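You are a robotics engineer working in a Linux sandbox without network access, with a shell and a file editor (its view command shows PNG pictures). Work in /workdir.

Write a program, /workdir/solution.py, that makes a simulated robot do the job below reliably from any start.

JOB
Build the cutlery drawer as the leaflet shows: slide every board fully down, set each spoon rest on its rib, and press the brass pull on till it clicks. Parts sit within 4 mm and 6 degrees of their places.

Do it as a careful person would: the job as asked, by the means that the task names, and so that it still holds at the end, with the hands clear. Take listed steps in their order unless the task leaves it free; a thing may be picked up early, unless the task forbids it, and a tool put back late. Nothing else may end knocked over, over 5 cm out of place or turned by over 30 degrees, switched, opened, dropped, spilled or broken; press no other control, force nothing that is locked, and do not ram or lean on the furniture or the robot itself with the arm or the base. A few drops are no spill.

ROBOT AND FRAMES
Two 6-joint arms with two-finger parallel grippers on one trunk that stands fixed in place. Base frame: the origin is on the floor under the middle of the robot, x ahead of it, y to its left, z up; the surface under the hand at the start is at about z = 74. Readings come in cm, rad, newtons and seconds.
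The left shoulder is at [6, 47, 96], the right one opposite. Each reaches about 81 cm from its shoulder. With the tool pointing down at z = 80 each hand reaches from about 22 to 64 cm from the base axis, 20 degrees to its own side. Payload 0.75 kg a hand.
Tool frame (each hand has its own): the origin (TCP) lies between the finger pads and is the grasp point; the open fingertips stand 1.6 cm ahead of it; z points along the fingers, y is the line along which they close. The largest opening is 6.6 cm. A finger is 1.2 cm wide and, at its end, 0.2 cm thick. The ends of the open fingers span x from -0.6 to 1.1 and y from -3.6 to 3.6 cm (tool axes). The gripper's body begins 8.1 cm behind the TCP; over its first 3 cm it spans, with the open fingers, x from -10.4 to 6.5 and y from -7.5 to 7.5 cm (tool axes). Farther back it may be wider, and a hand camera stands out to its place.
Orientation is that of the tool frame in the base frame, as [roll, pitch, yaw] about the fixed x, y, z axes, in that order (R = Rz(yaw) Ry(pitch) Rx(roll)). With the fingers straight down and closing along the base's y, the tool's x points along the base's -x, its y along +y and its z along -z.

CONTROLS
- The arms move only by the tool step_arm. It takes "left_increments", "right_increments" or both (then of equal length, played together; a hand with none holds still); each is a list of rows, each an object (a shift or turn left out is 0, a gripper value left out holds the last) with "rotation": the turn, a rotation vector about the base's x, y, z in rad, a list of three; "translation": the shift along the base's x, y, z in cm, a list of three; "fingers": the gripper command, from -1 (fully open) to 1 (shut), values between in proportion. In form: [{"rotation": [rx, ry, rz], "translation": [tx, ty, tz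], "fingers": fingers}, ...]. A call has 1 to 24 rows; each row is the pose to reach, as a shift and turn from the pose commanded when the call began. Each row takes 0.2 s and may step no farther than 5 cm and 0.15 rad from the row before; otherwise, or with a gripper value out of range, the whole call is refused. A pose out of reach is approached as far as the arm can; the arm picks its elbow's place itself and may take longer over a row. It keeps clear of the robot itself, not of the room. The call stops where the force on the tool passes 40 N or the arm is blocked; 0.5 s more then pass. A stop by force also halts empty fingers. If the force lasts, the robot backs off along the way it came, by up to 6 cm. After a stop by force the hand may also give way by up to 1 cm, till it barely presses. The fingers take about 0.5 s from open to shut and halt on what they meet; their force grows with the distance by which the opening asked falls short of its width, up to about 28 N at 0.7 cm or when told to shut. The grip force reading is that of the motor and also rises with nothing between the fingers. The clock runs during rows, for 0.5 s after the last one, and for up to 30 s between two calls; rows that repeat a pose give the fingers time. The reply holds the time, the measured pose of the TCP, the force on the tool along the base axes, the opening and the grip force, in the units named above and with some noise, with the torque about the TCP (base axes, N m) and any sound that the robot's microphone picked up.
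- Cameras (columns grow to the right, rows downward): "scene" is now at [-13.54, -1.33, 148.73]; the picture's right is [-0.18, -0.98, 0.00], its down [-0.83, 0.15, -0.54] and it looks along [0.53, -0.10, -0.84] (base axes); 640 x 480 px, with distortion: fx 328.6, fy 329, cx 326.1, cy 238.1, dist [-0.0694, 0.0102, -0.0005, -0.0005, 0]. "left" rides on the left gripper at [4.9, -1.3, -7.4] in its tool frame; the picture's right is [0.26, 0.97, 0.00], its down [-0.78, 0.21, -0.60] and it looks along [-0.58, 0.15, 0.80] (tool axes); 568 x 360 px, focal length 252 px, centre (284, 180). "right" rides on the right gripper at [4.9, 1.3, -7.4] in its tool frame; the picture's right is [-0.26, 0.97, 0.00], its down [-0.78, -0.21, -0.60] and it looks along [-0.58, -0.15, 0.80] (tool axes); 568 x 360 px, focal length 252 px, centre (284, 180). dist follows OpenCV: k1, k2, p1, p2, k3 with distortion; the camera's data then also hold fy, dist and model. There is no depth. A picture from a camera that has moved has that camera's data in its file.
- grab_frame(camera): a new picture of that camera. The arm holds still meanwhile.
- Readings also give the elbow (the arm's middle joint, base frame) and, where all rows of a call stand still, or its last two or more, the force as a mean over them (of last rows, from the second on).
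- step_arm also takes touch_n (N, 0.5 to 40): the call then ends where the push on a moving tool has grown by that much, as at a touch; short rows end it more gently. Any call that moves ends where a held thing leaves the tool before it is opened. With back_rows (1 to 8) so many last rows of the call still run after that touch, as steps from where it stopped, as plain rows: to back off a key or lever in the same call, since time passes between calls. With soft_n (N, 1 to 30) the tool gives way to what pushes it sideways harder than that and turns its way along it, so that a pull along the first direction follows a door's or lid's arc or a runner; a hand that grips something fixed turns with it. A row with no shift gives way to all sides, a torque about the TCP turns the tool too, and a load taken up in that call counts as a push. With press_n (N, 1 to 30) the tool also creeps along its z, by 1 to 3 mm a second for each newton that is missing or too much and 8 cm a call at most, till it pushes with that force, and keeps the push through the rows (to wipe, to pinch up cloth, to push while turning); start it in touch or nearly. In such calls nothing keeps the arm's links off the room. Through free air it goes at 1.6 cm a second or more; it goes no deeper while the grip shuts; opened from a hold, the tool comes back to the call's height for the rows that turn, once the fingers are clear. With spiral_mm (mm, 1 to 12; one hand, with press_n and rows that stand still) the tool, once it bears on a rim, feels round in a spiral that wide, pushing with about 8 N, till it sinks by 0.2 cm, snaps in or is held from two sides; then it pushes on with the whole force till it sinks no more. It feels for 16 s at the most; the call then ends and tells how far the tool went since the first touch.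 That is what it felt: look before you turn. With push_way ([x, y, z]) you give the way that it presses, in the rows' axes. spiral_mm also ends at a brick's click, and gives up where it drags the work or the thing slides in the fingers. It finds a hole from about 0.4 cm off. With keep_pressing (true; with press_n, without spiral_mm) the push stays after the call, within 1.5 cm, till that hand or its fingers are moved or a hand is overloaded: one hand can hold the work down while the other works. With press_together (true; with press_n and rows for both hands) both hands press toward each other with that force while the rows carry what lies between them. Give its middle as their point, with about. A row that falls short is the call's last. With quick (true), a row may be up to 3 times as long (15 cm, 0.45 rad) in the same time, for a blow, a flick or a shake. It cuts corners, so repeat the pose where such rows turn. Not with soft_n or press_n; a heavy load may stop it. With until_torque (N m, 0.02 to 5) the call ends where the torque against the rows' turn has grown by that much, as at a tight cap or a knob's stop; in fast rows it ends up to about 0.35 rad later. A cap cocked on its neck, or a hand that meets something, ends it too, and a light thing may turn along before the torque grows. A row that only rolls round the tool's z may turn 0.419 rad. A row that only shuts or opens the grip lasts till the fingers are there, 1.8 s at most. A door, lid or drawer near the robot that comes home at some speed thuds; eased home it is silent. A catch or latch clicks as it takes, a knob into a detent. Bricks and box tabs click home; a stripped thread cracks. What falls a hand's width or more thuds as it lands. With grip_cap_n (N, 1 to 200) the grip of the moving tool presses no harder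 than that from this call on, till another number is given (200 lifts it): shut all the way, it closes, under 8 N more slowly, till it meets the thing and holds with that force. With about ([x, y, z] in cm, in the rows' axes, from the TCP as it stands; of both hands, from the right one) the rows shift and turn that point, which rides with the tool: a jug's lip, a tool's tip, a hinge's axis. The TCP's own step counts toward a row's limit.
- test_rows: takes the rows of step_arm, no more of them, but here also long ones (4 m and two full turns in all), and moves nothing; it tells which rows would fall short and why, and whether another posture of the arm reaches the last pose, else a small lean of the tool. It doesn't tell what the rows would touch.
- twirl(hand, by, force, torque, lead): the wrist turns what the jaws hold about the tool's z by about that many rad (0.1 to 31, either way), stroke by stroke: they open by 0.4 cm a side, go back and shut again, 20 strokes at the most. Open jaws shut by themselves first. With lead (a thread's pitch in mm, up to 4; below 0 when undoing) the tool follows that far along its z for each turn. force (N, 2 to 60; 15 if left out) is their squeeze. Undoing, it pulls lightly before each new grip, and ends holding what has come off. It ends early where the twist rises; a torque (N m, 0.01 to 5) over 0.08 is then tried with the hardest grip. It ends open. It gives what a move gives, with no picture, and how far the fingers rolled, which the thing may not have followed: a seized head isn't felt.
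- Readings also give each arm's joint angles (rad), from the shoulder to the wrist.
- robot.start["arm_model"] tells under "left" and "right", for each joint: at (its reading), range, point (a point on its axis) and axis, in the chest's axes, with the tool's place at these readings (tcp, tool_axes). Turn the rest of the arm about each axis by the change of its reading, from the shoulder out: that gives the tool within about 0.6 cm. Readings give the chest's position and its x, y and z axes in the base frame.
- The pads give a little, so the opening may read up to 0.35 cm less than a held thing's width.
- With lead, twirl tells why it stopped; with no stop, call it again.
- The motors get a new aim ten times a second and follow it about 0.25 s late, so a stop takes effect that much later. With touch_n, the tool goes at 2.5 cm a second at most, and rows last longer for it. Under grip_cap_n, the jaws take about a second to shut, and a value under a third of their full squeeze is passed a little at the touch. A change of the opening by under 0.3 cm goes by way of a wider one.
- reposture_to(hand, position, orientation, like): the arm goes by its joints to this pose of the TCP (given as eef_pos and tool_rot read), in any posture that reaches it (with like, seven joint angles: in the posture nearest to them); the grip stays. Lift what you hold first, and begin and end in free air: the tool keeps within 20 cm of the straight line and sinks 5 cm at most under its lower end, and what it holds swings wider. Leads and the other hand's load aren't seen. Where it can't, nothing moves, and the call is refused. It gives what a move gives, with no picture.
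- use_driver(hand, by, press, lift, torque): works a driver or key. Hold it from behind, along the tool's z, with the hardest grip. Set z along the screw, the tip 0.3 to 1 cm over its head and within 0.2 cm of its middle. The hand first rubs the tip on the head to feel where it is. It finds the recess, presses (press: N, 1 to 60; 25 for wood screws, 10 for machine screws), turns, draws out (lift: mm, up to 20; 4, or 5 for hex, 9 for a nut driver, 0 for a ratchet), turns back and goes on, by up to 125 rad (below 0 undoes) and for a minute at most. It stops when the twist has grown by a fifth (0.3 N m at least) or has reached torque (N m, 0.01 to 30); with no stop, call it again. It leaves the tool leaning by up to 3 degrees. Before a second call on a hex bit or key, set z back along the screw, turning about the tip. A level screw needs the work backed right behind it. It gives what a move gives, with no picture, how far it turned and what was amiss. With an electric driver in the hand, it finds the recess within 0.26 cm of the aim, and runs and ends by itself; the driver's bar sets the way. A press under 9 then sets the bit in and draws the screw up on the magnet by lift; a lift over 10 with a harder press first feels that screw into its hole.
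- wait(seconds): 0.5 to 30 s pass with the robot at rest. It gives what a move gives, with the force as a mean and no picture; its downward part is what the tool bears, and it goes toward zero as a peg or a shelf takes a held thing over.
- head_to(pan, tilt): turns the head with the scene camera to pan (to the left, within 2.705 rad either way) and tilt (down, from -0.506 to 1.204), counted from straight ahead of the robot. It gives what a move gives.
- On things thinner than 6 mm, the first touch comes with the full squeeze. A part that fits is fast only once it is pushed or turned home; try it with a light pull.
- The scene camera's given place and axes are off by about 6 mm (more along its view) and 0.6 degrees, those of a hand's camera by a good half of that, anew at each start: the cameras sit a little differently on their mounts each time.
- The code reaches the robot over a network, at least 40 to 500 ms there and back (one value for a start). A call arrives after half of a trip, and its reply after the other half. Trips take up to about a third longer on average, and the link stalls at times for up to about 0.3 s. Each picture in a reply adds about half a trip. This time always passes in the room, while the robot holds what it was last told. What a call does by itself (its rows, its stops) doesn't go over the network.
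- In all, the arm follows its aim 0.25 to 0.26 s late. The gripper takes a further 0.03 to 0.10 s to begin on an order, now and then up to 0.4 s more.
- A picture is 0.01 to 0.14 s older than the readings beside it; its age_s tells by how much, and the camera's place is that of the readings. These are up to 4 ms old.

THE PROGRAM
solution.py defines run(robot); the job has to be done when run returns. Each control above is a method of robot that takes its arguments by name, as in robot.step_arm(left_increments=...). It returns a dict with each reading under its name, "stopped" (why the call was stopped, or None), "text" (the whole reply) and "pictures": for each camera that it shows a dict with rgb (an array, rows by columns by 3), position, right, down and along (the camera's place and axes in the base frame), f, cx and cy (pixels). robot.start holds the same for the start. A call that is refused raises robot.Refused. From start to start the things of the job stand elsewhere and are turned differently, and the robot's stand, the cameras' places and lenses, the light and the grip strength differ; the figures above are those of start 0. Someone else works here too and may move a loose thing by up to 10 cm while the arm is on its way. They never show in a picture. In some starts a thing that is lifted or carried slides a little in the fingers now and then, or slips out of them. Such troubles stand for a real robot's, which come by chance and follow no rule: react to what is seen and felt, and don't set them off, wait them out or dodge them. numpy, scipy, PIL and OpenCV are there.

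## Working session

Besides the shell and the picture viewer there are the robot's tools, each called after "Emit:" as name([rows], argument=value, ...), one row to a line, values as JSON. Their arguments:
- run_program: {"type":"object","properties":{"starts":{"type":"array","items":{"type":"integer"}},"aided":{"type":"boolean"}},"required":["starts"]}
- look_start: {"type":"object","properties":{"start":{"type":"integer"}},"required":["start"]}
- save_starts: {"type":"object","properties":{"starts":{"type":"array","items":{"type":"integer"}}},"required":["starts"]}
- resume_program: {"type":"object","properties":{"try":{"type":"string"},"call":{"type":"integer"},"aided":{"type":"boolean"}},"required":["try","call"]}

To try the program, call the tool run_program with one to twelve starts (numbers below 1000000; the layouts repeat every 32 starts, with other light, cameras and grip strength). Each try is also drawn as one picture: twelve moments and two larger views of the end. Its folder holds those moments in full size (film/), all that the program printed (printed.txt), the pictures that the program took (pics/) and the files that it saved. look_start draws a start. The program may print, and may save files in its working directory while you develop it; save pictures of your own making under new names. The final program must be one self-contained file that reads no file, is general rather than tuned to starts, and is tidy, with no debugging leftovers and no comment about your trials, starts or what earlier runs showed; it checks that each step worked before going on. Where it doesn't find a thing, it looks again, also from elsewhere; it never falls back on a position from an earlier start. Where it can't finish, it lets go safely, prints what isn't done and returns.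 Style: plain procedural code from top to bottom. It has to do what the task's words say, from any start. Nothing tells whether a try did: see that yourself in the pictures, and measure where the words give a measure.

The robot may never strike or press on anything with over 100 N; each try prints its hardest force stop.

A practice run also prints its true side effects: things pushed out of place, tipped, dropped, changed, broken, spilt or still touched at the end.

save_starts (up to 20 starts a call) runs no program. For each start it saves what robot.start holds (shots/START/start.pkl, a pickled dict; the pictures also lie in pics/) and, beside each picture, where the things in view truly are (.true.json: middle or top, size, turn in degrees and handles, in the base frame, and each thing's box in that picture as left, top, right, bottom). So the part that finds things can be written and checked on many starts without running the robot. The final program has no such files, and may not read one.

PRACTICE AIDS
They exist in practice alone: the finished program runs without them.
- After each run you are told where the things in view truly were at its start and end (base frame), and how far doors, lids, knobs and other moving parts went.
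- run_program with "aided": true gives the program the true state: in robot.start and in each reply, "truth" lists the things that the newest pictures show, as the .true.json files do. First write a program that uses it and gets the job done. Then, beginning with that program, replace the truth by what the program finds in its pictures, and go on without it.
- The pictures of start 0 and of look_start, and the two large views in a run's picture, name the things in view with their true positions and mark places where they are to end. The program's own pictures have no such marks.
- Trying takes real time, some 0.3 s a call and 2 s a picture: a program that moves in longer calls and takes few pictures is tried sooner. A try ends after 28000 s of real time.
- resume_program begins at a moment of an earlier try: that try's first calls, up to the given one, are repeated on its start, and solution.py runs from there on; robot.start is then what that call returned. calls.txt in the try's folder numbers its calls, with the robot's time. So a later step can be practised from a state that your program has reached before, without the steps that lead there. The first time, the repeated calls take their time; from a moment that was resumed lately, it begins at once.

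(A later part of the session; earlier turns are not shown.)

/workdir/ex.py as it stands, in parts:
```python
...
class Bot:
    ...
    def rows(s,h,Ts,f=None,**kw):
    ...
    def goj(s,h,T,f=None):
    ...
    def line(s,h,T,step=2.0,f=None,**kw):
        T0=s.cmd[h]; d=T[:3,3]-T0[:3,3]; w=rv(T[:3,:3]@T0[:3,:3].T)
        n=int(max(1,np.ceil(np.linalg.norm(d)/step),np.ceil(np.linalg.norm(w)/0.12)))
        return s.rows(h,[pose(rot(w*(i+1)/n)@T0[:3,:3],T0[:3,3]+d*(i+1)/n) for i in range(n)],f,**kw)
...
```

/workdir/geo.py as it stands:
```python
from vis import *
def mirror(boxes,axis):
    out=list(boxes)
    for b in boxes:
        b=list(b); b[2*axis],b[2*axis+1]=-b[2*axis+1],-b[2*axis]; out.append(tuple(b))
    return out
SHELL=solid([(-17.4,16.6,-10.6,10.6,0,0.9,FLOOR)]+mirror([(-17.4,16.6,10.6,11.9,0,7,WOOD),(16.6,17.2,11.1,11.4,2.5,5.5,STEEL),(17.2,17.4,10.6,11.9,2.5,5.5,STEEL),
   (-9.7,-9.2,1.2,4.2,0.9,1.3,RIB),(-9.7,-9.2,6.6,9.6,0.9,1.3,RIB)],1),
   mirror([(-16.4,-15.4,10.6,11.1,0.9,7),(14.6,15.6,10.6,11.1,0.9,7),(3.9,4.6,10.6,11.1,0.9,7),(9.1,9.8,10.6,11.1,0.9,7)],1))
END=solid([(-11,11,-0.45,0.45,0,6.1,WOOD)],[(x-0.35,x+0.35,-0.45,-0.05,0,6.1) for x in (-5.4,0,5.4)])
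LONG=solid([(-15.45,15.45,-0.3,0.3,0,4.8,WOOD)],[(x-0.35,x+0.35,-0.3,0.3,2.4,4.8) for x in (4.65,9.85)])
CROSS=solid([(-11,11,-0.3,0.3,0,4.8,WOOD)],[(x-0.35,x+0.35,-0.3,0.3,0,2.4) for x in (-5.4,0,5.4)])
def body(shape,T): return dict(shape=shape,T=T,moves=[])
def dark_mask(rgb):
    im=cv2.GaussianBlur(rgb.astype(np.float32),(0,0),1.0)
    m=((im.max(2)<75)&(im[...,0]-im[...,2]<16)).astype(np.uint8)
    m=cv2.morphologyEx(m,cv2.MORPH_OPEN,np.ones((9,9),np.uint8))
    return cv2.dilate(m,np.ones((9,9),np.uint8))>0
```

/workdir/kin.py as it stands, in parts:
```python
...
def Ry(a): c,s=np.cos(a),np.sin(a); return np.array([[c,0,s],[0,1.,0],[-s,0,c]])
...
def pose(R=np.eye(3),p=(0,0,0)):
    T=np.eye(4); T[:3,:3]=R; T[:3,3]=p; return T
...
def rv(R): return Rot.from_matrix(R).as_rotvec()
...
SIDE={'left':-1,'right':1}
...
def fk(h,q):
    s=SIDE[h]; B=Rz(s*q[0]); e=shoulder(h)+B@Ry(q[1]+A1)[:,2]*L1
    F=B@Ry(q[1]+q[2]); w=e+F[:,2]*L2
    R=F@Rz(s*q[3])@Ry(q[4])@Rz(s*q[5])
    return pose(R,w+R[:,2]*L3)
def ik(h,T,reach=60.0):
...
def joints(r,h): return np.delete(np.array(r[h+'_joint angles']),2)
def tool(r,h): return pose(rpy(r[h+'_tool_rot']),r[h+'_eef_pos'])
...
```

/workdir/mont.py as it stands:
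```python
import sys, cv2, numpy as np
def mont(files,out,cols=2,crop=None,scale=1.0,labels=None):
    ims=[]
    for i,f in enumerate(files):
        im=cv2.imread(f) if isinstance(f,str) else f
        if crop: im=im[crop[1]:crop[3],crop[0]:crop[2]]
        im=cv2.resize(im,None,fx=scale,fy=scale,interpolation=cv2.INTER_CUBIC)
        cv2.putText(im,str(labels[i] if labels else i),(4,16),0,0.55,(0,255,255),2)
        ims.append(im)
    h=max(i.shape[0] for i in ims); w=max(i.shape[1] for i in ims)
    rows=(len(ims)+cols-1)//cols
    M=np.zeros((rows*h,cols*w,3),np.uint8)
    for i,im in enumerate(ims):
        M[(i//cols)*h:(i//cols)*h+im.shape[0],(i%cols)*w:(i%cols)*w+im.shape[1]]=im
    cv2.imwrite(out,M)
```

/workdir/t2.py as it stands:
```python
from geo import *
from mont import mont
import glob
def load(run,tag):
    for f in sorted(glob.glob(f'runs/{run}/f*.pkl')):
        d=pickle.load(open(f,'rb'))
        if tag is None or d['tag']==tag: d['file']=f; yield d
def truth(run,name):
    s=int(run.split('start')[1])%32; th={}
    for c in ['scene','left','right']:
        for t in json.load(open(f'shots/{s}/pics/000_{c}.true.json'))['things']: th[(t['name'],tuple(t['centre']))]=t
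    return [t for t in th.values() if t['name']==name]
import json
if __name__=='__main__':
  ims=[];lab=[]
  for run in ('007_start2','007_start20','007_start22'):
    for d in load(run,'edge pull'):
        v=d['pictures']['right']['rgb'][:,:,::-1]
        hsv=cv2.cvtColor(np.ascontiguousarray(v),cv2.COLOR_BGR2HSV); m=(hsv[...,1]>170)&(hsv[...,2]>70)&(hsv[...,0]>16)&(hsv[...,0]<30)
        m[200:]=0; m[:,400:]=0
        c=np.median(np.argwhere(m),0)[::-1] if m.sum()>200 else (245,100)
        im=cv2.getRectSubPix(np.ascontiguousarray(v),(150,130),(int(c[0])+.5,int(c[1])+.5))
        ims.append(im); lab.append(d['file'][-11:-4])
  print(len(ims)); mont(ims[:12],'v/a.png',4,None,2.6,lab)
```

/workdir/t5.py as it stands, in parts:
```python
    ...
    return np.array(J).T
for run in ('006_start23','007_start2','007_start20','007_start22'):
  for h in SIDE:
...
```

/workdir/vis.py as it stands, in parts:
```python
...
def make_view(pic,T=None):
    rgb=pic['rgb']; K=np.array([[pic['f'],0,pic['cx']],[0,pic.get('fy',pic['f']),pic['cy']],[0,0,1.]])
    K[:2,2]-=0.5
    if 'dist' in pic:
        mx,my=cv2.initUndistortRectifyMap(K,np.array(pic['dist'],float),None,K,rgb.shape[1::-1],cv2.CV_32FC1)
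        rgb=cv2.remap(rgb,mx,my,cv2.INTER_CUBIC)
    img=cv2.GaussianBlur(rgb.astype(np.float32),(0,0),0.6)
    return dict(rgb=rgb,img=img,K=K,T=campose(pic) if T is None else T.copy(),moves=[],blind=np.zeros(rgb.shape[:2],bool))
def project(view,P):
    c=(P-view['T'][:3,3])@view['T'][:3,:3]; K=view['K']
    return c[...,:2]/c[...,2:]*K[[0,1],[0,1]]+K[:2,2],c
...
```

```bash
cd /workdir && rm -f v/a.png && cat > t9.py <<'E'
from kin import *
def jac(h,q):
    T=fk(h,q); J=[]
    for i in range(6):
        T2=fk(h,q+1e-5*np.eye(6)[i]); J.append(np.r_[(T2[:3,3]-T[:3,3])/100,rv(T2[:3,:3]@T[:3,:3].T)]/1e-5)
    return np.array(J).T
np.set_printoptions(precision=1)
im=np.full((800,1500,3),255,np.uint8); row=0
for s in (20,5):
  L=pickle.load(open(f'runs/013_start{s}/log.pkl','rb'))
  for h in SIDE:
    D=[l for l in L if l[0]==h]; qc=np.array([l[1] for l in D]); q=np.array([l[2] for l in D]); W=np.array([np.r_[l[3],l[4]] for l in D]); J=jac(h,q.mean(0))
    G=qc-q; A=np.linalg.lstsq(np.c_[G,np.ones(len(G))],W,rcond=None)[0][:6].T
    if s==20: print(h); print(-J.T@A); print('F rows',np.round(-A[:3]));
    print(s,h,'diag',np.diag(-J.T@A),'res',(W-G@A.T).std(0))
    dq=np.diff(q,axis=0)*1000; g=G[1:]*1000
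    for j in range(6):
        cv2.line(im,(j*250,row*200+100),(j*250+240,row*200+100),(200,200,200)); cv2.line(im,(j*250+125,row*200),(j*250+125,row*200+190),(200,200,200))
        for a,b,l in zip(dq[:,j],g[:,j]-g[:,j].mean(),D[1:]): cv2.circle(im,(int(j*250+125+a*4),int(row*200+100-b*5)),2,(255,0,0) if l[5] else (0,0,255),-1)
    row+=1
cv2.imwrite('v/a.png',im)
E
python t9.py
```

```text
left
[[ 48.5   2.9   5.2  14.3  10.2   6.4]
 [-12.9  63.5 145.8  37.1 120.8  -4.9]
 [ -7.3 -73.1 245.1  68.7 301.3 -10.3]
 [ 18.    2.2   1.2  27.7   0.2  13.4]
 [  1.4 -90.4 136.4  33.  194.9  -8.1]
 [ -0.6   0.8   0.5   9.3  -1.5  16.9]]
F rows [[ -76.  250. -383. -159. -553.  -23.]
 [ -57. -376.  538.  149.  774.  -48.]
 [  29. -182. -196.  -65. -110.    1.]]
20 left diag [ 48.5  63.5 245.1  27.7 194.9  16.9] res [2.1 3.1 0.7 0.1 0.1 0.1]
right
[[ 29.6   1.5   0.7  16.8   2.1 -13.6]
 [ -4.2  69.4 146.3   5.  122.6  -8.3]
 [ -0.8 -62.5 242.7  43.5 301.8   7.9]
 [ 13.9   1.4   3.6  26.6   2.7   8.7]
 [  1.9 -85.  130.4  30.4 194.6  11.8]
 [  1.1   0.8  -0.    7.   -2.4  15.7]]
F rows [[ -42.  316. -502. -164. -720.  -40.]
 [  45.  264. -408.  -72. -588.  -27.]
 [  11. -198. -201.    5. -102.   27.]]
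20 right diag [ 29.6  69.4 242.7  26.6 194.6  15.7] res [3.3 2.8 0.8 0.1 0.1 0. ]
5 left diag [ 46.2  63.4 249.9  29.8 184.8  14. ] res [2.4 3.5 0.7 0.1 0.1 0.1]
5 right diag [ 38.9  67.1 248.3  28.2 214.2  14.6] res [3.2 2.6 0.7 0.1 0.1 0.1]
```

View /workdir/v/a.png

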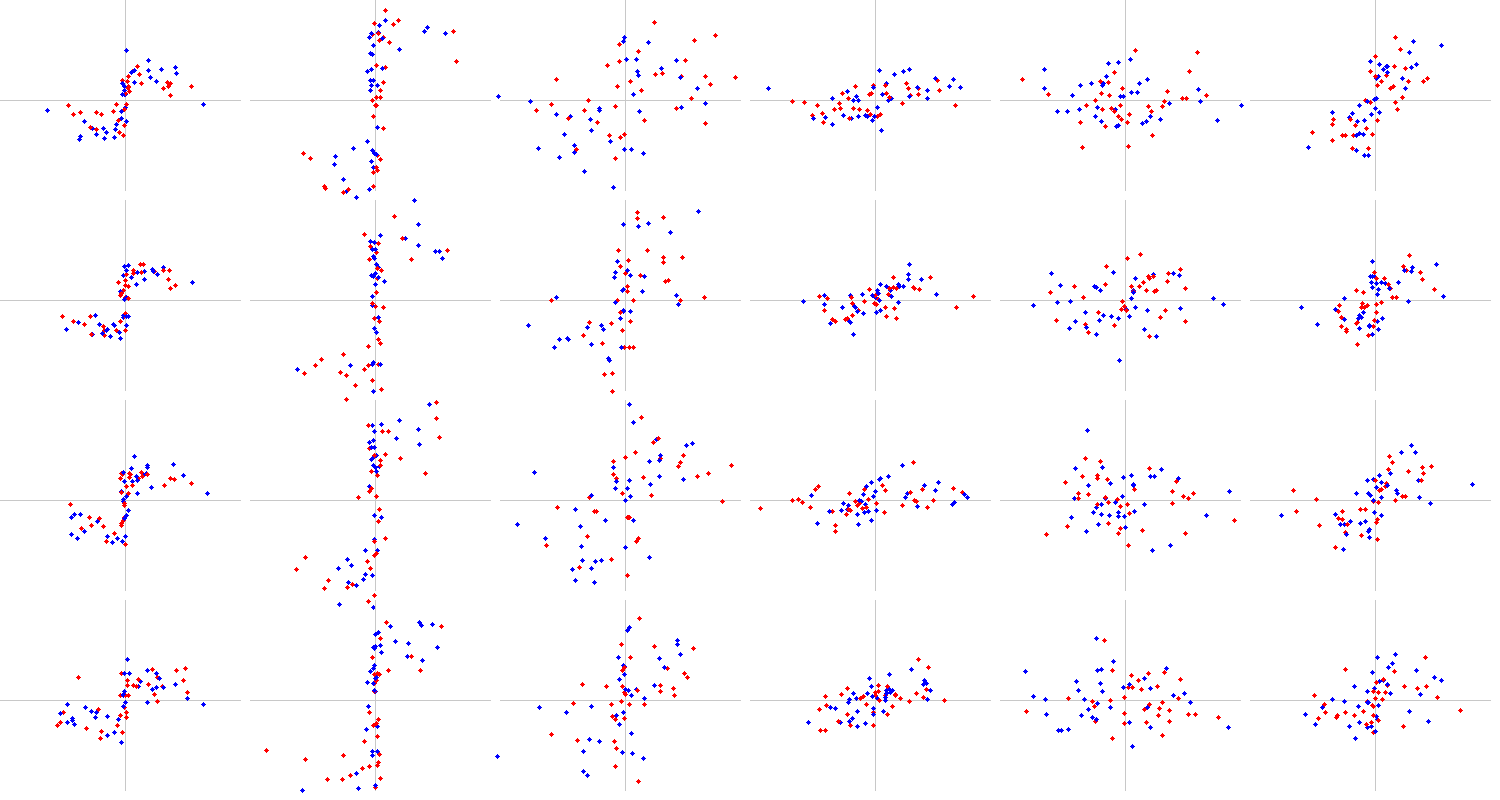

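```bash
cd /workdir && cat > t9.py <<'E'
from kin import *
np.set_printoptions(precision=2)
for s in (20,5):
  L=pickle.load(open(f'runs/013_start{s}/log.pkl','rb'))
  for h in SIDE:
    D=[l for l in L if l[0]==h]; qc=np.array([l[1] for l in D])*1000; q=np.array([l[2] for l in D])*1000; W=np.array([np.r_[l[3],l[4]] for l in D])
    G=(qc-q)[1:]; dq=np.diff(q,axis=0); dc=np.diff(qc,axis=0); one=np.ones((len(G),1))
    for j in (3,4):
        o=[k for k in range(6) if k!=j]
        for nm,X in (('gaps',np.c_[G[:,o],np.sign(dq[:,j]),one]),('dcmd',np.c_[dc,one]),('dq',np.c_[dq,one])):
            c=np.linalg.lstsq(X,G[:,j],rcond=None)[0]; print(s,h,j,nm,c,'sd',G[:,j].std().round(1),'->',(G[:,j]-X@c).std().round(1))
    if s==20 and h=='left': print(np.c_[dc[:14,1:5],dq[:14,1:5],G[:14,1:5],W[1:15,:3]].round(1))
  break
E
python t9.py
```

```text
20 left 3 gaps [-0.05 -0.02 -0.05  0.07 -0.03  1.43 -5.5 ] sd 2.8 -> 2.4
20 left 3 dcmd [ 0.01 -0.01  0.    0.18  0.03  0.01 -4.16] sd 2.8 -> 2.0
20 left 3 dq [ 0.04 -0.03 -0.    0.17 -0.    0.05 -4.15] sd 2.8 -> 2.3
20 left 4 gaps [ 0.02  0.08 -0.15  0.05 -0.06  0.08  4.3 ] sd 4.1 -> 3.8
20 left 4 dcmd [-0.01 -0.    0.03  0.03  0.12  0.01  8.86] sd 4.1 -> 3.9
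20 left 4 dq [ 0.   -0.07  0.13 -0.01  0.05  0.    8.8 ] sd 4.1 -> 3.8
[[ 23.9  20.1  25.7   0.1  -0.8  18.   18.6  -8.3  17.8 -23.5  -1.4  12.2   2.   -4.5   1.3]
 [-36.2   7.4 -21.3   1.3 -12.7  -1.3 -15.6   5.9  -5.7 -14.8  -7.1   7.6   9.3 -11.5  -1.7]
 [ 20.2 -28.1  -1.4  -5.4  -1.  -13.7   1.6  -1.5  15.6 -29.1 -10.2   3.7  -5.5   7.1  -1.1]
 [ -2.   38.8  24.    0.4   1.3  22.6  16.1  -0.8  12.2 -12.9  -2.3   4.9   3.9  -4.6   2.2]
 [  0.3 -34.5  -7.3  -4.5  -1.2 -12.5  -5.3  -7.   13.7 -34.9  -4.3   7.4  -3.3   5.   -1.9]
 [ 26.   32.  -10.2   1.3  20.3   7.5  -8.7   6.9  19.4 -10.4  -5.8   1.8  -0.7   0.8   2.2]
 [-28.7 -21.7  14.9  -9.6  -9.8   4.5  13.  -14.3   0.5 -36.6  -3.9   6.5   1.8  -1.2  -4.9]
 [ 25.7  15.8 -18.2  18.2   2.    1.5 -17.6  15.5  24.2 -22.3  -4.5   9.2  -2.7   2.9   2. ]
 [-35.5 -13.5  15.6 -18.1 -10.2  -0.1  13.2 -20.1  -1.1 -35.7  -2.2  11.2   0.5  -1.5  -4.6]
 [  2.5 -14.4  -6.    1.9   0.7 -22.2  -2.    6.6   0.7 -27.9  -6.2   6.5  -0.9   0.7  -3.8]
 [ 38.7  11.  -13.3   9.3  13.    3.2 -10.6   3.6  26.3 -20.2  -8.9  12.1  -0.8  -0.8   3.1]
 [  0.6   5.4   9.   -0.2  -0.   12.9   2.8  -2.6  27.  -27.7  -2.8  14.4   2.1  -1.1   2.9]
 [-25.7  10.3   2.   -2.5   0.4   0.3   3.4   1.5   0.8 -17.7  -4.2  10.4   8.5 -10.2   0. ]
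 [ 14.3  -1.9  12.2 -11.6   1.4  -1.4  11.   -4.9  13.7 -18.1  -3.    3.7   2.4  -3.9   1.5]]
20 right 3 gaps [-0.05  0.01 -0.07 -0.09 -0.14  1.7   9.23] sd 2.7 -> 2.1
20 right 3 dcmd [-0.02 -0.   -0.    0.17 -0.02 -0.03 10.33] sd 2.7 -> 2.0
20 right 3 dq [ 0.01 -0.05 -0.04  0.18 -0.03  0.   10.33] sd 2.7 -> 2.3
20 right 4 gaps [ 0.09 -0.01 -0.14 -0.18  0.06  1.23  4.73] sd 4.2 -> 3.8
20 right 4 dcmd [ 0.01 -0.03  0.03 -0.03  0.15  0.04  4.25] sd 4.2 -> 3.7
20 right 4 dq [ 0.02 -0.16  0.14  0.    0.08  0.04  4.3 ] sd 4.2 -> 3.7
```

```bash
cd /workdir && cat > solution.py <<'E'
import sys; sys.path.insert(0,'/workdir')
from ex import *
def run(robot):
    b=Bot(robot); log=[]; h='right'
    T=pose(Ry(np.pi),[42,-12,90]); b.goj(h,T,1); q=ik(h,T)
    first=robot.start['right_eef_pos'][0]
    for j,n,d in ((4,12,1.2),(2,14,3),(3,8,1.2),(0,10,2),(5,10,2)):
        for s in [1]*n+[-1]*n:
            q=q+s*d*0.001*np.eye(6)[j]; r=b.rows(h,[fk(h,q)])
            log.append((h,q,ik(h,tool(r,h),60.58),r[h+'_force'],r[h+'_moment'],joints(r,h)))
    for k in range(8):
        r=b.rows(h,[fk(h,q)]); log.append((h,q,ik(h,tool(r,h),60.58),r[h+'_force'],r[h+'_moment'],joints(r,h)))
    pickle.dump(log,open('log.pkl','wb'))
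E
```

```text
(no output)
```

Emit:
run_program(starts=[20], aided=true)

```text
start 20: the program ran to its end; ended at 95 s after 117 calls; force stops 0; side effects: none; picture: runs/014_start20/film.png
truly, at the start (base frame, cm): drawer shell middle [41.4, -2.5, 77.5], turned -1.0 degrees; grooved end board middle [39.5, 36.5, 77.6], turned -90.0 degrees; grooved end board middle [39.5, 32.5, 77.6], turned -90.0 degrees; long divider middle [39.5, 28.5, 77.0], turned 0.0 degrees; long divider middle [39.5, 24.7, 77.0], turned 0.0 degrees; long divider middle [39.5, 20.9, 77.0], turned 0.0 degrees; cross divider middle [42.5, -30.0, 77.0], turned -90.0 degrees; cross divider middle [42.5, -33.8, 77.0], turned -90.0 degrees; spoon rest middle [36.8, -61.6, 75.3], turned -46.0 degrees; spoon rest middle [44.2, -51.1, 75.3], turned 154.0 degrees; spoon rest middle [64.0, -24.8, 75.3], turned -165.0 degrees; spoon rest middle [60.9, -46.5, 75.3], turned -142.0 degrees; drawer front middle [42.5, -38.5, 78.8], turned -90.0 degrees; edge pull middle [37.3, -54.4, 74.8], turned -118.0 degrees
truly, at the end (base frame, cm): drawer shell middle [41.4, -2.5, 77.5], turned -1.0 degrees; grooved end board middle [39.5, 36.5, 77.6], turned -90.0 degrees; grooved end board middle [39.5, 32.5, 77.6], turned -90.0 degrees; long divider middle [39.5, 28.5, 77.0], turned 0.0 degrees; long divider middle [39.5, 24.7, 77.0], turned 0.0 degrees; long divider middle [39.5, 20.9, 77.0], turned 0.0 degrees; cross divider middle [42.5, -30.0, 77.0], turned -90.0 degrees; cross divider middle [42.5, -33.8, 77.0], turned -90.0 degrees; spoon rest middle [36.8, -61.6, 75.3], turned -46.0 degrees; spoon rest middle [44.2, -51.1, 75.3], turned 154.0 degrees; spoon rest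 middle [64.0, -24.8, 75.3], turned -165.0 degrees; spoon rest middle [60.9, -46.5, 75.3], turned -142.0 degrees; drawer front middle [42.5, -38.5, 78.8], turned -90.0 degrees; edge pull middle [37.3, -54.4, 74.8], turned -118.0 degrees; drawer leaflet middle [73.8, 2.6, 87.3], turned -100.0 degrees
```

```bash
cd /workdir && rm -f v/a.png && cat > t9.py <<'E'
from kin import *
import glob
L=pickle.load(open(sorted(glob.glob('runs/*/log.pkl'))[-1],'rb'))
qc=np.array([l[1] for l in L])*1000; q=np.array([l[2] for l in L])*1000; qj=np.array([l[5] for l in L])*1000; F=np.array([l[3] for l in L])
im=np.full((1100,1300,3),255,np.uint8); x=np.arange(len(L))*11+10
for j in range(6):
    y0=j*150+110
    for v,c in((qc[:,j]-qc[0,j],(0,0,255)),(q[:,j]-q[0,j],(255,0,0)),(qj[:,j]-qj[0,j],(0,160,0))): cv2.polylines(im,[np.c_[x,y0-v*(2.5 if j==2 else 5)].astype(np.int32)],False,c,1,cv2.LINE_AA)
for k in range(3): cv2.polylines(im,[np.c_[x,1000-F[:,k]*5].astype(np.int32)],False,[(0,0,255),(0,160,0),(255,0,0)][k],1,cv2.LINE_AA)
cv2.imwrite('v/a.png',im)
E
python t9.py
```

```text
(no output)
```

View /workdir/v/a.png

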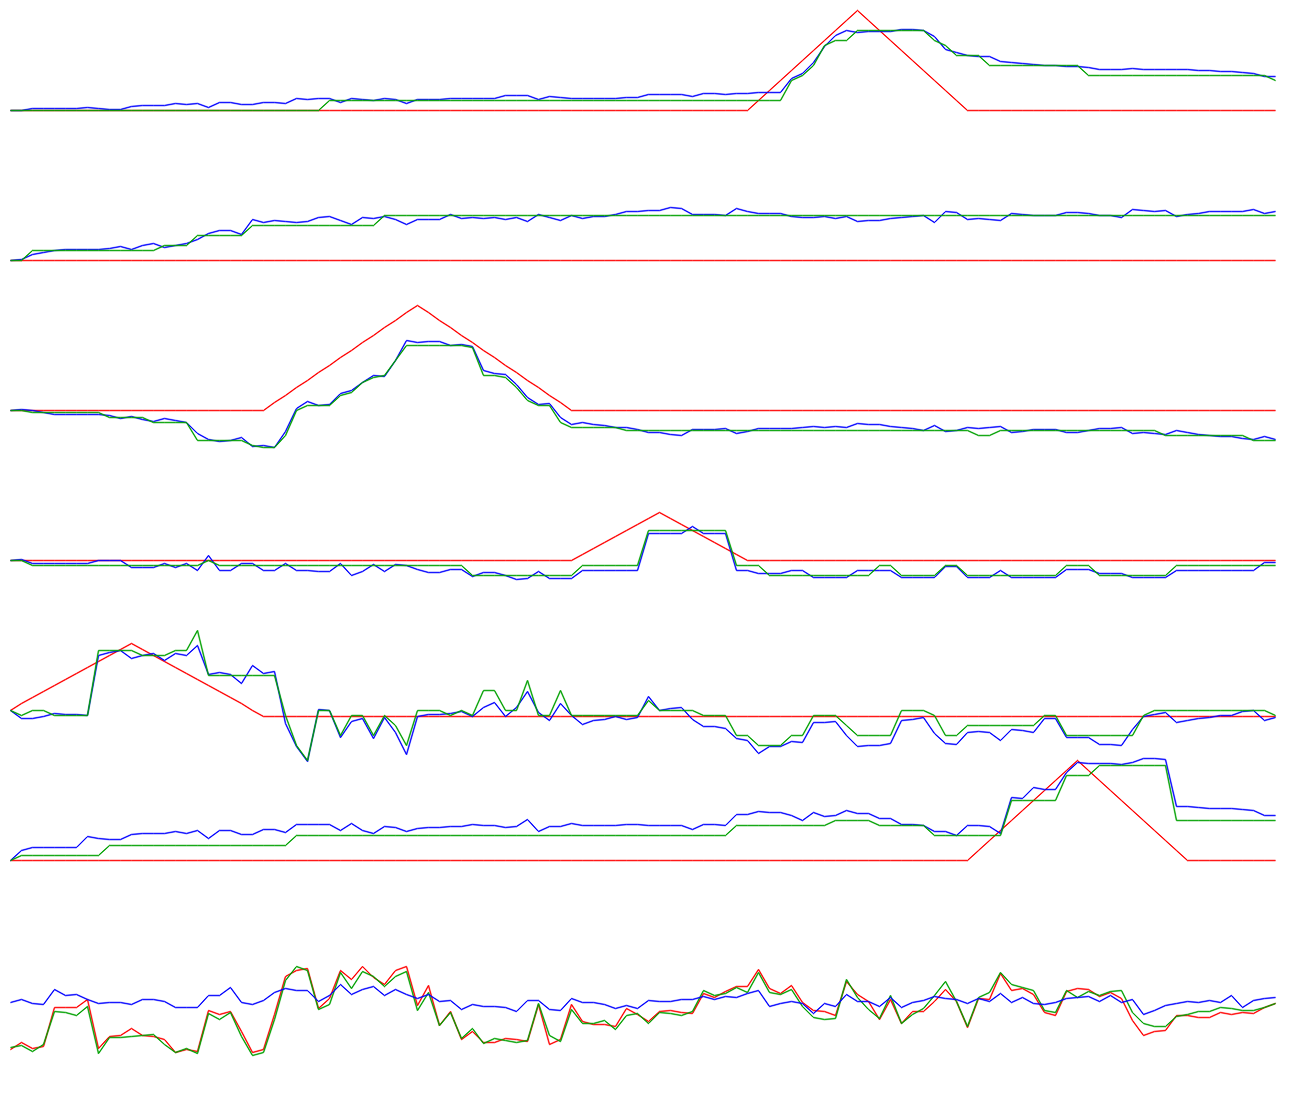

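```bash
cd /workdir && cat > solution.py <<'E'
import sys; sys.path.insert(0,'/workdir')
from ex import *
def run(robot):
    b=Bot(robot); h='right'; rng=np.random.default_rng(1)
    T=pose(Ry(np.pi),[42,-12,90]); b.goj(h,T,1); q0=ik(h,T); E=np.eye(6)
    modes={'none':[0*E[0]],'roll':[E[5]*.016,-E[5]*.016,E[5]*.016,0*E[0]],'sh':[E[1]*.008,-E[1]*.008,E[1]*.008,0*E[0]],'waist':[E[0]*.006,-E[0]*.006,E[0]*.006,0*E[0]],'hold':[0*E[0]]*4}
    for m,ds in modes.items():
        G=[];P=[];P2=[]
        for k in range(18):
            q=q0+rng.uniform(-1,1,6)*[0,0,0,8,8,0]*0.001; r=b.rows(h,[fk(h,q+d) for d in ds])
            G.append(q-ik(h,tool(r,h),60.58)); P.append(tool(r,h)[:3,3]-fk(h,q)[:3,3])
        print(m,'gap sd',(np.diff(G,axis=0).std(0)*707).round(1),'pos sd mm',(np.diff(P,axis=0).std(0)*7.07).round(2))
E
```

```text
(no output)
```

Emit:
run_program(starts=[20], aided=true)

```text
start 20: the program ran to its end; ended at 118 s after 91 calls; force stops 0; side effects: none; picture: runs/015_start20/film.png
truly, at the start (base frame, cm): drawer shell middle [41.4, -2.5, 77.5], turned -1.0 degrees; grooved end board middle [39.5, 36.5, 77.6], turned -90.0 degrees; grooved end board middle [39.5, 32.5, 77.6], turned -90.0 degrees; long divider middle [39.5, 28.5, 77.0], turned 0.0 degrees; long divider middle [39.5, 24.7, 77.0], turned 0.0 degrees; long divider middle [39.5, 20.9, 77.0], turned 0.0 degrees; cross divider middle [42.5, -30.0, 77.0], turned -90.0 degrees; cross divider middle [42.5, -33.8, 77.0], turned -90.0 degrees; spoon rest middle [36.8, -61.6, 75.3], turned -46.0 degrees; spoon rest middle [44.2, -51.1, 75.3], turned 154.0 degrees; spoon rest middle [64.0, -24.8, 75.3], turned -165.0 degrees; spoon rest middle [60.9, -46.5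, 75.3], turned -142.0 degrees; drawer front middle [42.5, -38.5, 78.8], turned -90.0 degrees; edge pull middle [37.3, -54.4, 74.8], turned -118.0 degrees
truly, at the end (base frame, cm): drawer shell middle [41.4, -2.5, 77.5], turned -1.0 degrees; grooved end board middle [39.5, 36.5, 77.6], turned -90.0 degrees; grooved end board middle [39.5, 32.5, 77.6], turned -90.0 degrees; long divider middle [39.5, 28.5, 77.0], turned 0.0 degrees; long divider middle [39.5, 24.7, 77.0], turned 0.0 degrees; long divider middle [39.5, 20.9, 77.0], turned 0.0 degrees; cross divider middle [42.5, -30.0, 77.0], turned -90.0 degrees; cross divider middle [42.5, -33.8, 77.0], turned -90.0 degrees; spoon rest middle [36.8, -61.6, 75.3], turned -46.0 degrees; spoon rest middle [44.2, -51.1, 75.3], turned 154.0 degrees; spoon rest middle [64.0, -24.8, 75.3], turned -165.0 degrees; spoon rest middle [60.9, -46.5, 75.3], turned -142.0 degrees; drawer front middle [42.5, -38.5, 78.8], turned -90.0 degrees; edge pull middle [37.3, -54.4, 74.8], turned -118.0 degrees; drawer leaflet middle [73.8, 2.6, 87.3], turned -100.0 degrees
none gap sd [0.3 0.4 0.8 3.2 4.2 1.1] pos sd mm [0.59 0.7  0.08]
roll gap sd [0.2 0.7 1.2 2.1 2.5 1.6] pos sd mm [0.41 0.41 0.09]
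sh gap sd [0.3 0.8 1.4 1.5 3.3 0.9] pos sd mm [0.41 0.43 0.23]
waist gap sd [0.3 0.5 1.  1.9 2.2 1.3] pos sd mm [0.43 0.34 0.14]
hold gap sd [0.4 0.7 1.  2.  2.6 1.1] pos sd mm [0.62 0.4  0.13]
```

```bash
cd /workdir
mkdir -p src && cat > src/a_geometry.py <<'E'
"""Builds the cutlery drawer with two soft arms.

One Kalman filter holds the errors of the arms and cameras and the pose of every part; it is fed by
fitting the parts' edges in the pictures. The shell is slid to where a hand reaches it well. One hand
brings a part over its place while the other watches, and the last millimetre is found by feel.
Lengths are in cm, angles in rad unless a name or a comment says degrees.
"""
import itertools
from types import SimpleNamespace

import cv2
import numpy as np
from scipy import ndimage, sparse
from scipy.sparse.csgraph import dijkstra

W = SimpleNamespace()          # all that is known about the robot and the things
HANDS = ('left', 'right')
OTHER = {'left': 'right', 'right': 'left'}
TABLE_Z = 74.0
UP = np.array([0.0, 0.0, 1.0])


# ------------------------------------------------------------------ rigid motions

def rot(vector):
    return cv2.Rodrigues(np.array(vector, float))[0]


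def rotvec(R):
    skew = np.array([R[2, 1] - R[1, 2], R[0, 2] - R[2, 0], R[1, 0] - R[0, 1]]) / 2
    sine, cosine = np.linalg.norm(skew), (np.trace(R) - 1) / 2
    if cosine < -0.99:
        return cv2.Rodrigues(np.array(R, float))[0].ravel()
    return skew * np.arctan2(sine, cosine) / max(sine, 1e-12)


def rot_x(a):
    return np.array([[1.0, 0, 0], [0, np.cos(a), -np.sin(a)], [0, np.sin(a), np.cos(a)]])


def rot_y(a):
    return np.array([[np.cos(a), 0, np.sin(a)], [0, 1.0, 0], [-np.sin(a), 0, np.cos(a)]])


def rot_z(a):
    return np.array([[np.cos(a), -np.sin(a), 0], [np.sin(a), np.cos(a), 0], [0, 0, 1.0]])


def pose(R=np.eye(3), p=(0, 0, 0)):
    T = np.eye(4)
    T[:3, :3], T[:3, 3] = R, p
    return T


def shift(x=0.0, y=0.0, z=0.0):
    return pose(p=(x, y, z))


def flat(x, y, yaw, z=TABLE_Z):
    return pose(rot_z(yaw), (x, y, z))


def inv(T):
    return pose(T[:3, :3].T, -T[:3, :3].T @ T[:3, 3])


def carry(T, points):
    return np.asarray(points, float) @ T[:3, :3].T + T[:3, 3]


def nudge(step):
    return pose(rot(step[3:]), step[:3])


def offset(A, B):
    """Shift and turn that lead from pose A to pose B, in the axes of A."""
    D = inv(A) @ B
    return np.r_[D[:3, 3], rotvec(D[:3, :3])]


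def yaw_of(T):
    return np.arctan2(T[1, 0], T[0, 0])


def wrap(angle):
    return (angle + np.pi) % (2 * np.pi) - np.pi


def adjoint(T):
    """Turns a small shift and turn in the axes of T into a twist about the base's origin."""
    R, A = T[:3, :3], np.zeros((6, 6))
    A[:3, :3] = A[3:, 3:] = R
    A[:3, 3:] = np.cross(T[:3, 3], R.T).T
    return A


def spread(cm, degrees):
    return np.r_[np.broadcast_to(cm, 3), np.radians(np.broadcast_to(degrees, 3))]


# ------------------------------------------------------------------ the arms

MIRROR = {'left': -1, 'right': 1}
UPPER_ARM, ELBOW_KINK, FOREARM, WRIST_TO_TCP = np.hypot(30, 6), np.arctan2(6, 30), 30.0, 20.0
JOINT_LOW = np.array([-2.9, -1.7, 0.1, -2.95, 0.25, -2.95])
JOINT_HIGH = np.array([2.9, 1.17, 2.95, 2.95, 2.12, 2.95])
STIFFNESS = np.array([40.0, 150, 130, 25, 100, 15])                 # N m / rad
DEAD_BAND = np.array([5.5, 14, 11, 2, 1, 5]) / 1000                 # what friction holds back
PARKED = np.array([-0.1, -0.3, 1.7, 0, 1.5, 0])


def shoulder(hand):
    return np.array([6.0, -47.0 * MIRROR[hand], 96.0])


def links(hand, q):
    """Tool pose, elbow, wrist, and the axis of each joint."""
    s = MIRROR[hand]
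    turret = rot_z(s * q[0])
    elbow = shoulder(hand) + turret @ rot_y(q[1] + ELBOW_KINK)[:, 2] * UPPER_ARM
    forearm = turret @ rot_y(q[1] + q[2])
    wrist = elbow + forearm[:, 2] * FOREARM
    rolled = forearm @ rot_z(s * q[3])
    R = rolled @ rot_y(q[4]) @ rot_z(s * q[5])
    axes = np.array([s * UP, turret[:, 1], turret[:, 1], s * forearm[:, 2], rolled[:, 1], s * R[:, 2]])
    return pose(R, wrist + R[:, 2] * WRIST_TO_TCP), elbow, wrist, axes


def tool_at(hand, q):
    return links(hand, q)[0]


def joint_twists(hand, q, about=(0, 0, 0)):
    """Motion of the tool at the point given, for a small turn of each joint."""
    _, elbow, wrist, axes = links(hand, q)
    pivots = np.array([shoulder(hand)] * 2 + [elbow] + [wrist] * 3) - about
    return np.vstack([np.cross(pivots, axes).T, axes.T])


def stretch(hand, T):
    return np.linalg.norm(T[:3, 3] - T[:3, 2] * WRIST_TO_TCP - shoulder(hand))


def joints_for(hand, T, reach=59.6):
    """Joint angles for a tool pose, or None."""
    s = MIRROR[hand]
    wrist = T[:3, 3] - T[:3, 2] * WRIST_TO_TCP - shoulder(hand)
    far, out = np.linalg.norm(wrist), np.hypot(wrist[0], wrist[1])
    if far > reach or out < 12:
        return None
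    waist = np.arctan2(wrist[1], wrist[0])
    bend = np.pi - np.arccos((UPPER_ARM ** 2 + FOREARM ** 2 - far ** 2) / (2 * UPPER_ARM * FOREARM))
    lean = np.arctan2(out, wrist[2]) - np.arccos((UPPER_ARM ** 2 + far ** 2 - FOREARM ** 2) / (2 * UPPER_ARM * far))
    M = (rot_z(waist) @ rot_y(lean + bend)).T @ T[:3, :3]
    q = np.array([s * waist, lean - ELBOW_KINK, bend + ELBOW_KINK, s * np.arctan2(M[1, 2], M[0, 2]),
                  np.arccos(np.clip(M[2, 2], -1, 1)), s * np.arctan2(M[2, 1], -M[2, 0])])
    return q if np.all(q > JOINT_LOW) and np.all(q < JOINT_HIGH) else None


def joints_near(hand, T, q):
    """Joint angles close to q that bring the tool to T, or as near as they can."""
    weight = np.array([1, 1, 1, 20, 20, 20.0])
    for _ in range(4):
        now = tool_at(hand, q)
        J = joint_twists(hand, q, now[:3, 3]) * weight[:, None]
        miss = np.r_[T[:3, 3] - now[:3, 3], rotvec(T[:3, :3] @ now[:3, :3].T)] * weight
        q = q + np.linalg.solve(J.T @ J + 0.5 * np.eye(6), J.T @ miss)
        q[2] = max(q[2], ELBOW_KINK + 0.12)
    return q


E
cat > src/b_shapes.py <<'E'
# ------------------------------------------------------------------ shapes
# Each part has its origin under its middle, x along its length and z up.

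WOOD, RIB, STEEL, GREEN, WALNUT, BRASS, PAPER, ROBOT, TABLE = range(9)
ALBEDO = np.array([1.0, 0.55, 0.6, 0.5, 0.3, 0.8, 1.4, 0.12, 0.68])


def block(lower, upper):
    """Planes round the convex block between two quadrangles."""
    lower, upper = np.array(lower, float), np.array(upper, float)
    middle = (lower + upper).mean(0) / 2
    faces = [lower, upper] + [np.array([lower[k - 1], lower[k], upper[k], upper[k - 1]]) for k in range(4)]
    planes = []
    for face in faces:
        normal = np.cross(face[2] - face[0], face[3] - face[1])
        normal *= np.sign(normal @ (face.mean(0) - middle)) / np.linalg.norm(normal)
        planes.append(np.r_[normal, normal @ face.mean(0)])
    return planes


def rectangle(x0, x1, y0, y1, z):
    return [(x0, y0, z), (x1, y0, z), (x1, y1, z), (x0, y1, z)]


def cuboid(x0, x1, y0, y1, z0, z1):
    return block(rectangle(x0, x1, y0, y1, z0), rectangle(x0, x1, y0, y1, z1))


def both(boxes, axis):
    """The boxes and their mirror images."""
    mirrored = [(*b[:2 * axis], -b[2 * axis + 1], -b[2 * axis], *b[2 * axis + 2:]) for b in boxes]
    return list(boxes) + mirrored


def corner_edges(full, grid):
    """All outer and inner edges of the filled cells of a grid."""
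    edges, full = [], np.pad(full, 1).astype(int)
    for a in range(3):
        b, c = (a + 1) % 3, (a + 2) % 3
        f = full.transpose(a, b, c)
        code = f[:, :-1, :-1] + 2 * f[:, 1:, :-1] + 4 * f[:, :-1, 1:] + 8 * f[:, 1:, 1:]
        code[~np.isin(code, (1, 2, 4, 8, 7, 11, 13, 14))] = 0
        for j, k in np.argwhere(code.any(0)):
            turns = np.flatnonzero(np.diff(code[:, j, k]))
            for first, last in zip(turns, turns[1:]):
                if code[first + 1, j, k]:
                    edge = np.zeros((2, 3))
                    edge[:, a], edge[:, b], edge[:, c] = grid[a][[first, last]], grid[b][j], grid[c][k]
                    edges.append(edge)
    return edges


def make_shape(pieces, materials, edges, boxes, grooves=()):
    boxes = np.array([b[:6] for b in boxes], float).reshape(-1, 3, 2)
    low, high = boxes[:, :, 0].min(0), boxes[:, :, 1].max(0)
    outline = []
    for box in boxes:
        ticks = [np.linspace(a, b, int((b - a) / 1.1) + 2) for a, b in box]
        points = np.stack(np.meshgrid(*ticks), -1).reshape(-1, 3)
        outline.append(points[((points == box[:, 0]) | (points == box[:, 1])).sum(1) >= 2])
    return SimpleNamespace(pieces=np.array(pieces, np.float32), materials=np.array(materials), boxes=boxes,
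                           edges=np.array(edges, float).reshape(-1, 2, 3), low=low, high=high,
                           grooves=np.array(grooves, float).reshape(-1, 3, 2), outline=np.vstack(outline),
                           middle=(low + high) / 2, radius=np.linalg.norm(high - low) / 2)


def solid(boxes, grooves=(), notches=()):
    """Shape made of boxes (x0, x1, y0, y1, z0, z1, material), with shadowy grooves and open notches cut out."""
    every = list(boxes) + list(grooves) + list(notches)
    grid = [np.unique(np.round([b[2 * a + k] for b in every for k in (0, 1)], 4)) for a in range(3)]
    centres = [(g[1:] + g[:-1]) / 2 for g in grid]
    cells = np.full([len(c) for c in centres], -1)
    for b in every:
        inside = [(centres[a] > b[2 * a]) & (centres[a] < b[2 * a + 1]) for a in range(3)]
        cells[np.ix_(*inside)] = b[6] if len(b) > 6 else -1
    edges, pieces, materials = corner_edges(cells >= 0, grid), [], []
    while (cells >= 0).any():
        low = np.argwhere(cells >= 0)[0]
        high, material = low + 1, cells[tuple(low)]
        for a in (2, 1, 0):
            while high[a] < cells.shape[a]:
                layer = [slice(*ends) for ends in zip(low, high)]
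                layer[a] = high[a]
                if (cells[tuple(layer)] != material).any():
                    break
                high[a] += 1
        cells[tuple(slice(*ends) for ends in zip(low, high))] = -1
        pieces.append(cuboid(*[grid[a][end[a]] for a in range(3) for end in (low, high)]))
        materials.append(material)
    return make_shape(pieces, materials, edges, boxes, grooves)


def spoon_rest():
    top = [(-2.3, 2.42), (-1.82, 2.6), (-1.2, 2.1), (-0.45, 1.82), (0.45, 1.82), (1.2, 2.1), (1.82, 2.6), (2.3, 2.42)]
    pieces = [cuboid(*b) for b in both([(-2.3, 2.3, 0.37, 1.2, 0, 0.65)], 1)]
    edges = [[(x, -1.2, z), (x, 1.2, z)] for x, z in top if abs(x) > 1.5]
    for (xa, za), (xb, zb) in zip(top, top[1:]):
        roof = [(xa, -1.2, za), (xb, -1.2, zb), (xb, 1.2, zb), (xa, 1.2, za)]
        pieces.append(block(rectangle(xa, xb, -1.2, 1.2, 0.65), roof))
        edges += [roof[:2], roof[2:]]
    for s in (-1, 1):
        edges.append([(-2.3, 1.2 * s, 0), (2.3, 1.2 * s, 0)])
        for x in (-2.3, 2.3):
            face = [(x, 1.2 * s, 2.42), (x, 1.2 * s, 0), (x, 0.37 * s, 0), (x, 0.37 * s, 0.65)]
            edges += list(zip(face, face[1:]))
    return make_shape(pieces, [WALNUT] * len(pieces), edges, [(-2.3, 2.3, -1.2, 1.2, 0, 2.6)])


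def gripper(hand, opening):
    """The hand as it hides things from a camera, with the finger edges that its own camera sees."""
    pieces, edges = [], []
    for s in (-1, 1):
        tip, root = [rectangle(-half, half, s * (opening / 2 + inner), s * (opening / 2 + outer), z)
                     for half, inner, outer, z in FINGER]
        pieces.append(block(root, tip))
        pieces.append(cuboid(-2.7, 3.0, s * (opening / 2 + 0.6), s * (opening / 2 + 2.6), -8.2, -4.2))
        tip, root = np.array(tip), np.array(root)
        edges += [[tip[k], tip[k] + 0.55 * (root[k] - tip[k])] for k in (0, 2)] + [tip[:2]]
    pieces += [cuboid(-2.6, 2.8, -7.5, 7.5, -10.9, -8.1), cuboid(-3.2, 3.2, -3.2, 3.2, -23, -10.9),
               cuboid(-11, -3, -2.4, 2.4, -15, -10.3)]
    y = 1.5 * MIRROR[hand]
    pieces.append(cuboid(4.7, 7.0, y - 1.1, y + 1.1, -9.2, -6.8))
    return make_shape(pieces, [ROBOT] * len(pieces), edges, [(-11, 7, -7.5, 7.5, -23, 1.6)])


FINGER = ((0.45, 0.0, 0.1, 1.6), (2.5, 0.6, 2.6, -5.4))       # half width, inner and outer face, z: tip and root
FLOOR_Z = 0.9
END_X, CROSS_X, LONG_X, RIB_X = (-15.94, 15.34), (3.93, 9.45), -0.29, -9.35
LONG_Y, RIB_Y = (-5.46, 0.0, 5.46), (-8.25, -2.74, 2.74, 8.25)
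SHAPES = {
    'shell': solid([(-17.4, 16.8, -10.68, 10.68, 0, FLOOR_Z, WOOD)]
                   + both([(-17.4, 16.8, 10.68, 11.9, 0, 7, WOOD), (16.8, 17.28, 11.16, 11.44, 2.3, 5.3, STEEL),
                           (17.28, 17.4, 10.63, 11.93, 2.3, 5.3, STEEL)], 1)
                   + [(RIB_X - 0.3, RIB_X + 0.3, y - 1.6, y + 1.6, FLOOR_Z, 1.5, RIB) for y in RIB_Y],
                   both([(x - w, x + w, 10.68, 11.19, FLOOR_Z, 7)
                         for x, w in zip(END_X + CROSS_X, (0.49, 0.49, 0.34, 0.34))], 1)),
    'end board': solid([(-11, 11, -0.455, 0.455, 0, 6.1, WOOD)],
                       [(x - 0.34, x + 0.34, -0.455, -0.05, 0, 6.1) for x in LONG_Y]),
    'long divider': solid([(-15.45, 15.45, -0.31, 0.31, 0, 4.8, WOOD)],
                          [(x - LONG_X - 0.335, x - LONG_X + 0.335, -0.31, 0.31, 2.42, 4.8) for x in CROSS_X]),
    'cross divider': solid([(-11, 11, -0.31, 0.31, 0, 4.8, WOOD)],
                           [(x - 0.335, x + 0.335, -0.31, 0.31, 0, 2.42) for x in LONG_Y]),
    'spoon rest': spoon_rest(),
    'front': solid([(-13.4, 13.4, -0.75, 0.75, 0, 8.4, GREEN)]
                   + both([(9.8, 13.0, 0.75, 0.82, 2.2, 5.17, STEEL), (10.28, 12.22, 0.75, 1.35, 1.9, 5.17, STEEL)], 0),
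                   both([(10.97, 11.53, 0.82, 1.35, 1.9, 5.0)], 0), [(-2.57, 2.57, -0.75, 0.75, 8.1, 8.4)]),
    'pull': solid([(-2.5, 2.5, -3.0, 1.0, 1.38, 1.6, BRASS), (-2.5, 2.5, -3.0, -2.78, 0.85, 1.38, BRASS)]
                  + both([(-2.5, 2.5, 0.77, 1.0, 0, 1.38, BRASS)], 1)),
    'left rack': solid([(-7.7, 7.7, -9.55, 10.45, 0, 0.6, WALNUT)] + both([(6.3, 7.7, -9.55, 10.45, 0.6, 2, WALNUT)], 0)),
    'right rack': solid([(-6.7, 6.7, -6.75, 6.05, 0, 0.6, WALNUT)] + both([(5.3, 6.7, -6.75, 6.05, 0.6, 2, WALNUT)], 0)),
    'stand': solid([(-3.5, 3.5, -2.2, 2.2, 0, 0.6, WALNUT), (-3.0, 3.0, -0.5, 0.5, 0.6, 1.9, WALNUT)]),
    'leaflet': solid([(-21, 21, -0.2, 0.2, 0, 29.7, PAPER)]),
}
RACK_SLOTS = {'left rack': [('end board', 8.0), ('end board', 4.0), ('long divider', 0.0), ('long divider', -3.8),
                            ('long divider', -7.6)],
              'right rack': [('cross divider', 4.2), ('cross divider', 0.4)]}
LEAFLET_LEAN = pose(rot_x(np.radians(-26.5)))


E
rm -f v/a.png; python - <<'E'
from t2 import *
D=pickle.load(open('cal.pkl','rb')); C={v['file']:v['T'] for v in D['V']}
L=[]
for run in ('006_start23','007_start2','007_start20','007_start22'):
  for d in load(run,None):
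    h=d['cam']
    if h=='scene' or d['tag']=='fingers': continue
    v=make_view(d['pictures'][h],C.get(d['file'])); P=np.array([25.5,-33,75])
    uv,c=project(v,P)
    if 0<c[2]<45 and 40<uv[0]<530 and 20<uv[1]<200:
        x,y=np.meshgrid(np.arange(33,18,-.04),np.arange(-26,-40,-.04),indexing='ij'); u=project(v,np.dstack([x,y,x*0+74.6]))[0].astype(np.float32)
        im=cv2.remap(v['rgb'][:,:,::-1],u[...,0],u[...,1],cv2.INTER_CUBIC); im=((im/255.)**0.6*255).astype(np.uint8)
        for k in range(15): im[k*25,:20]=(0,0,255); im[:20,min(k*25,349)]=(0,0,255)
        L.append((c[2],im,d['file'][9:-4].replace('start','')+str((v['T'][:3,3]-P).round())))
L.sort(key=lambda a:a[0]); print(len(L))
mont([l[1] for l in L[:8]],'v/a.png',4,None,1,[l[2] for l in L])
for s in (10,18): print([t for t in json.load(open(f'shots/{s}/pics/000_scene.true.json'))['things'] if 'pull' in t['name'] or 'leaf' in t['name']])
E
```

```text
11
[{'name': 'edge pull', 'centre': [25.5, -33.0, 75.8], 'size': [4.0, 5.0, 1.6], 'yaw': -90.0, 'tilt': 4, 'foot_top_z': [74.9, 76.7], 'box': [437, 259, 455, 276]}]
[{'name': 'edge pull', 'centre': [26.2, -28.0, 75.0], 'size': [4.0, 5.0, 1.6], 'yaw': 174.0, 'tilt': 22, 'foot_top_z': [73.3, 76.8], 'box': [407, 218, 427, 234]}, {'name': 'drawer leaflet', 'centre': [76.5, -5.9, 87.3], 'size': [42.0, 19.3, 26.5], 'yaw': -87.0, 'tilt': 0, 'foot_top_z': [74.0, 100.5], 'box': [241, 7, 395, 123]}]
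```

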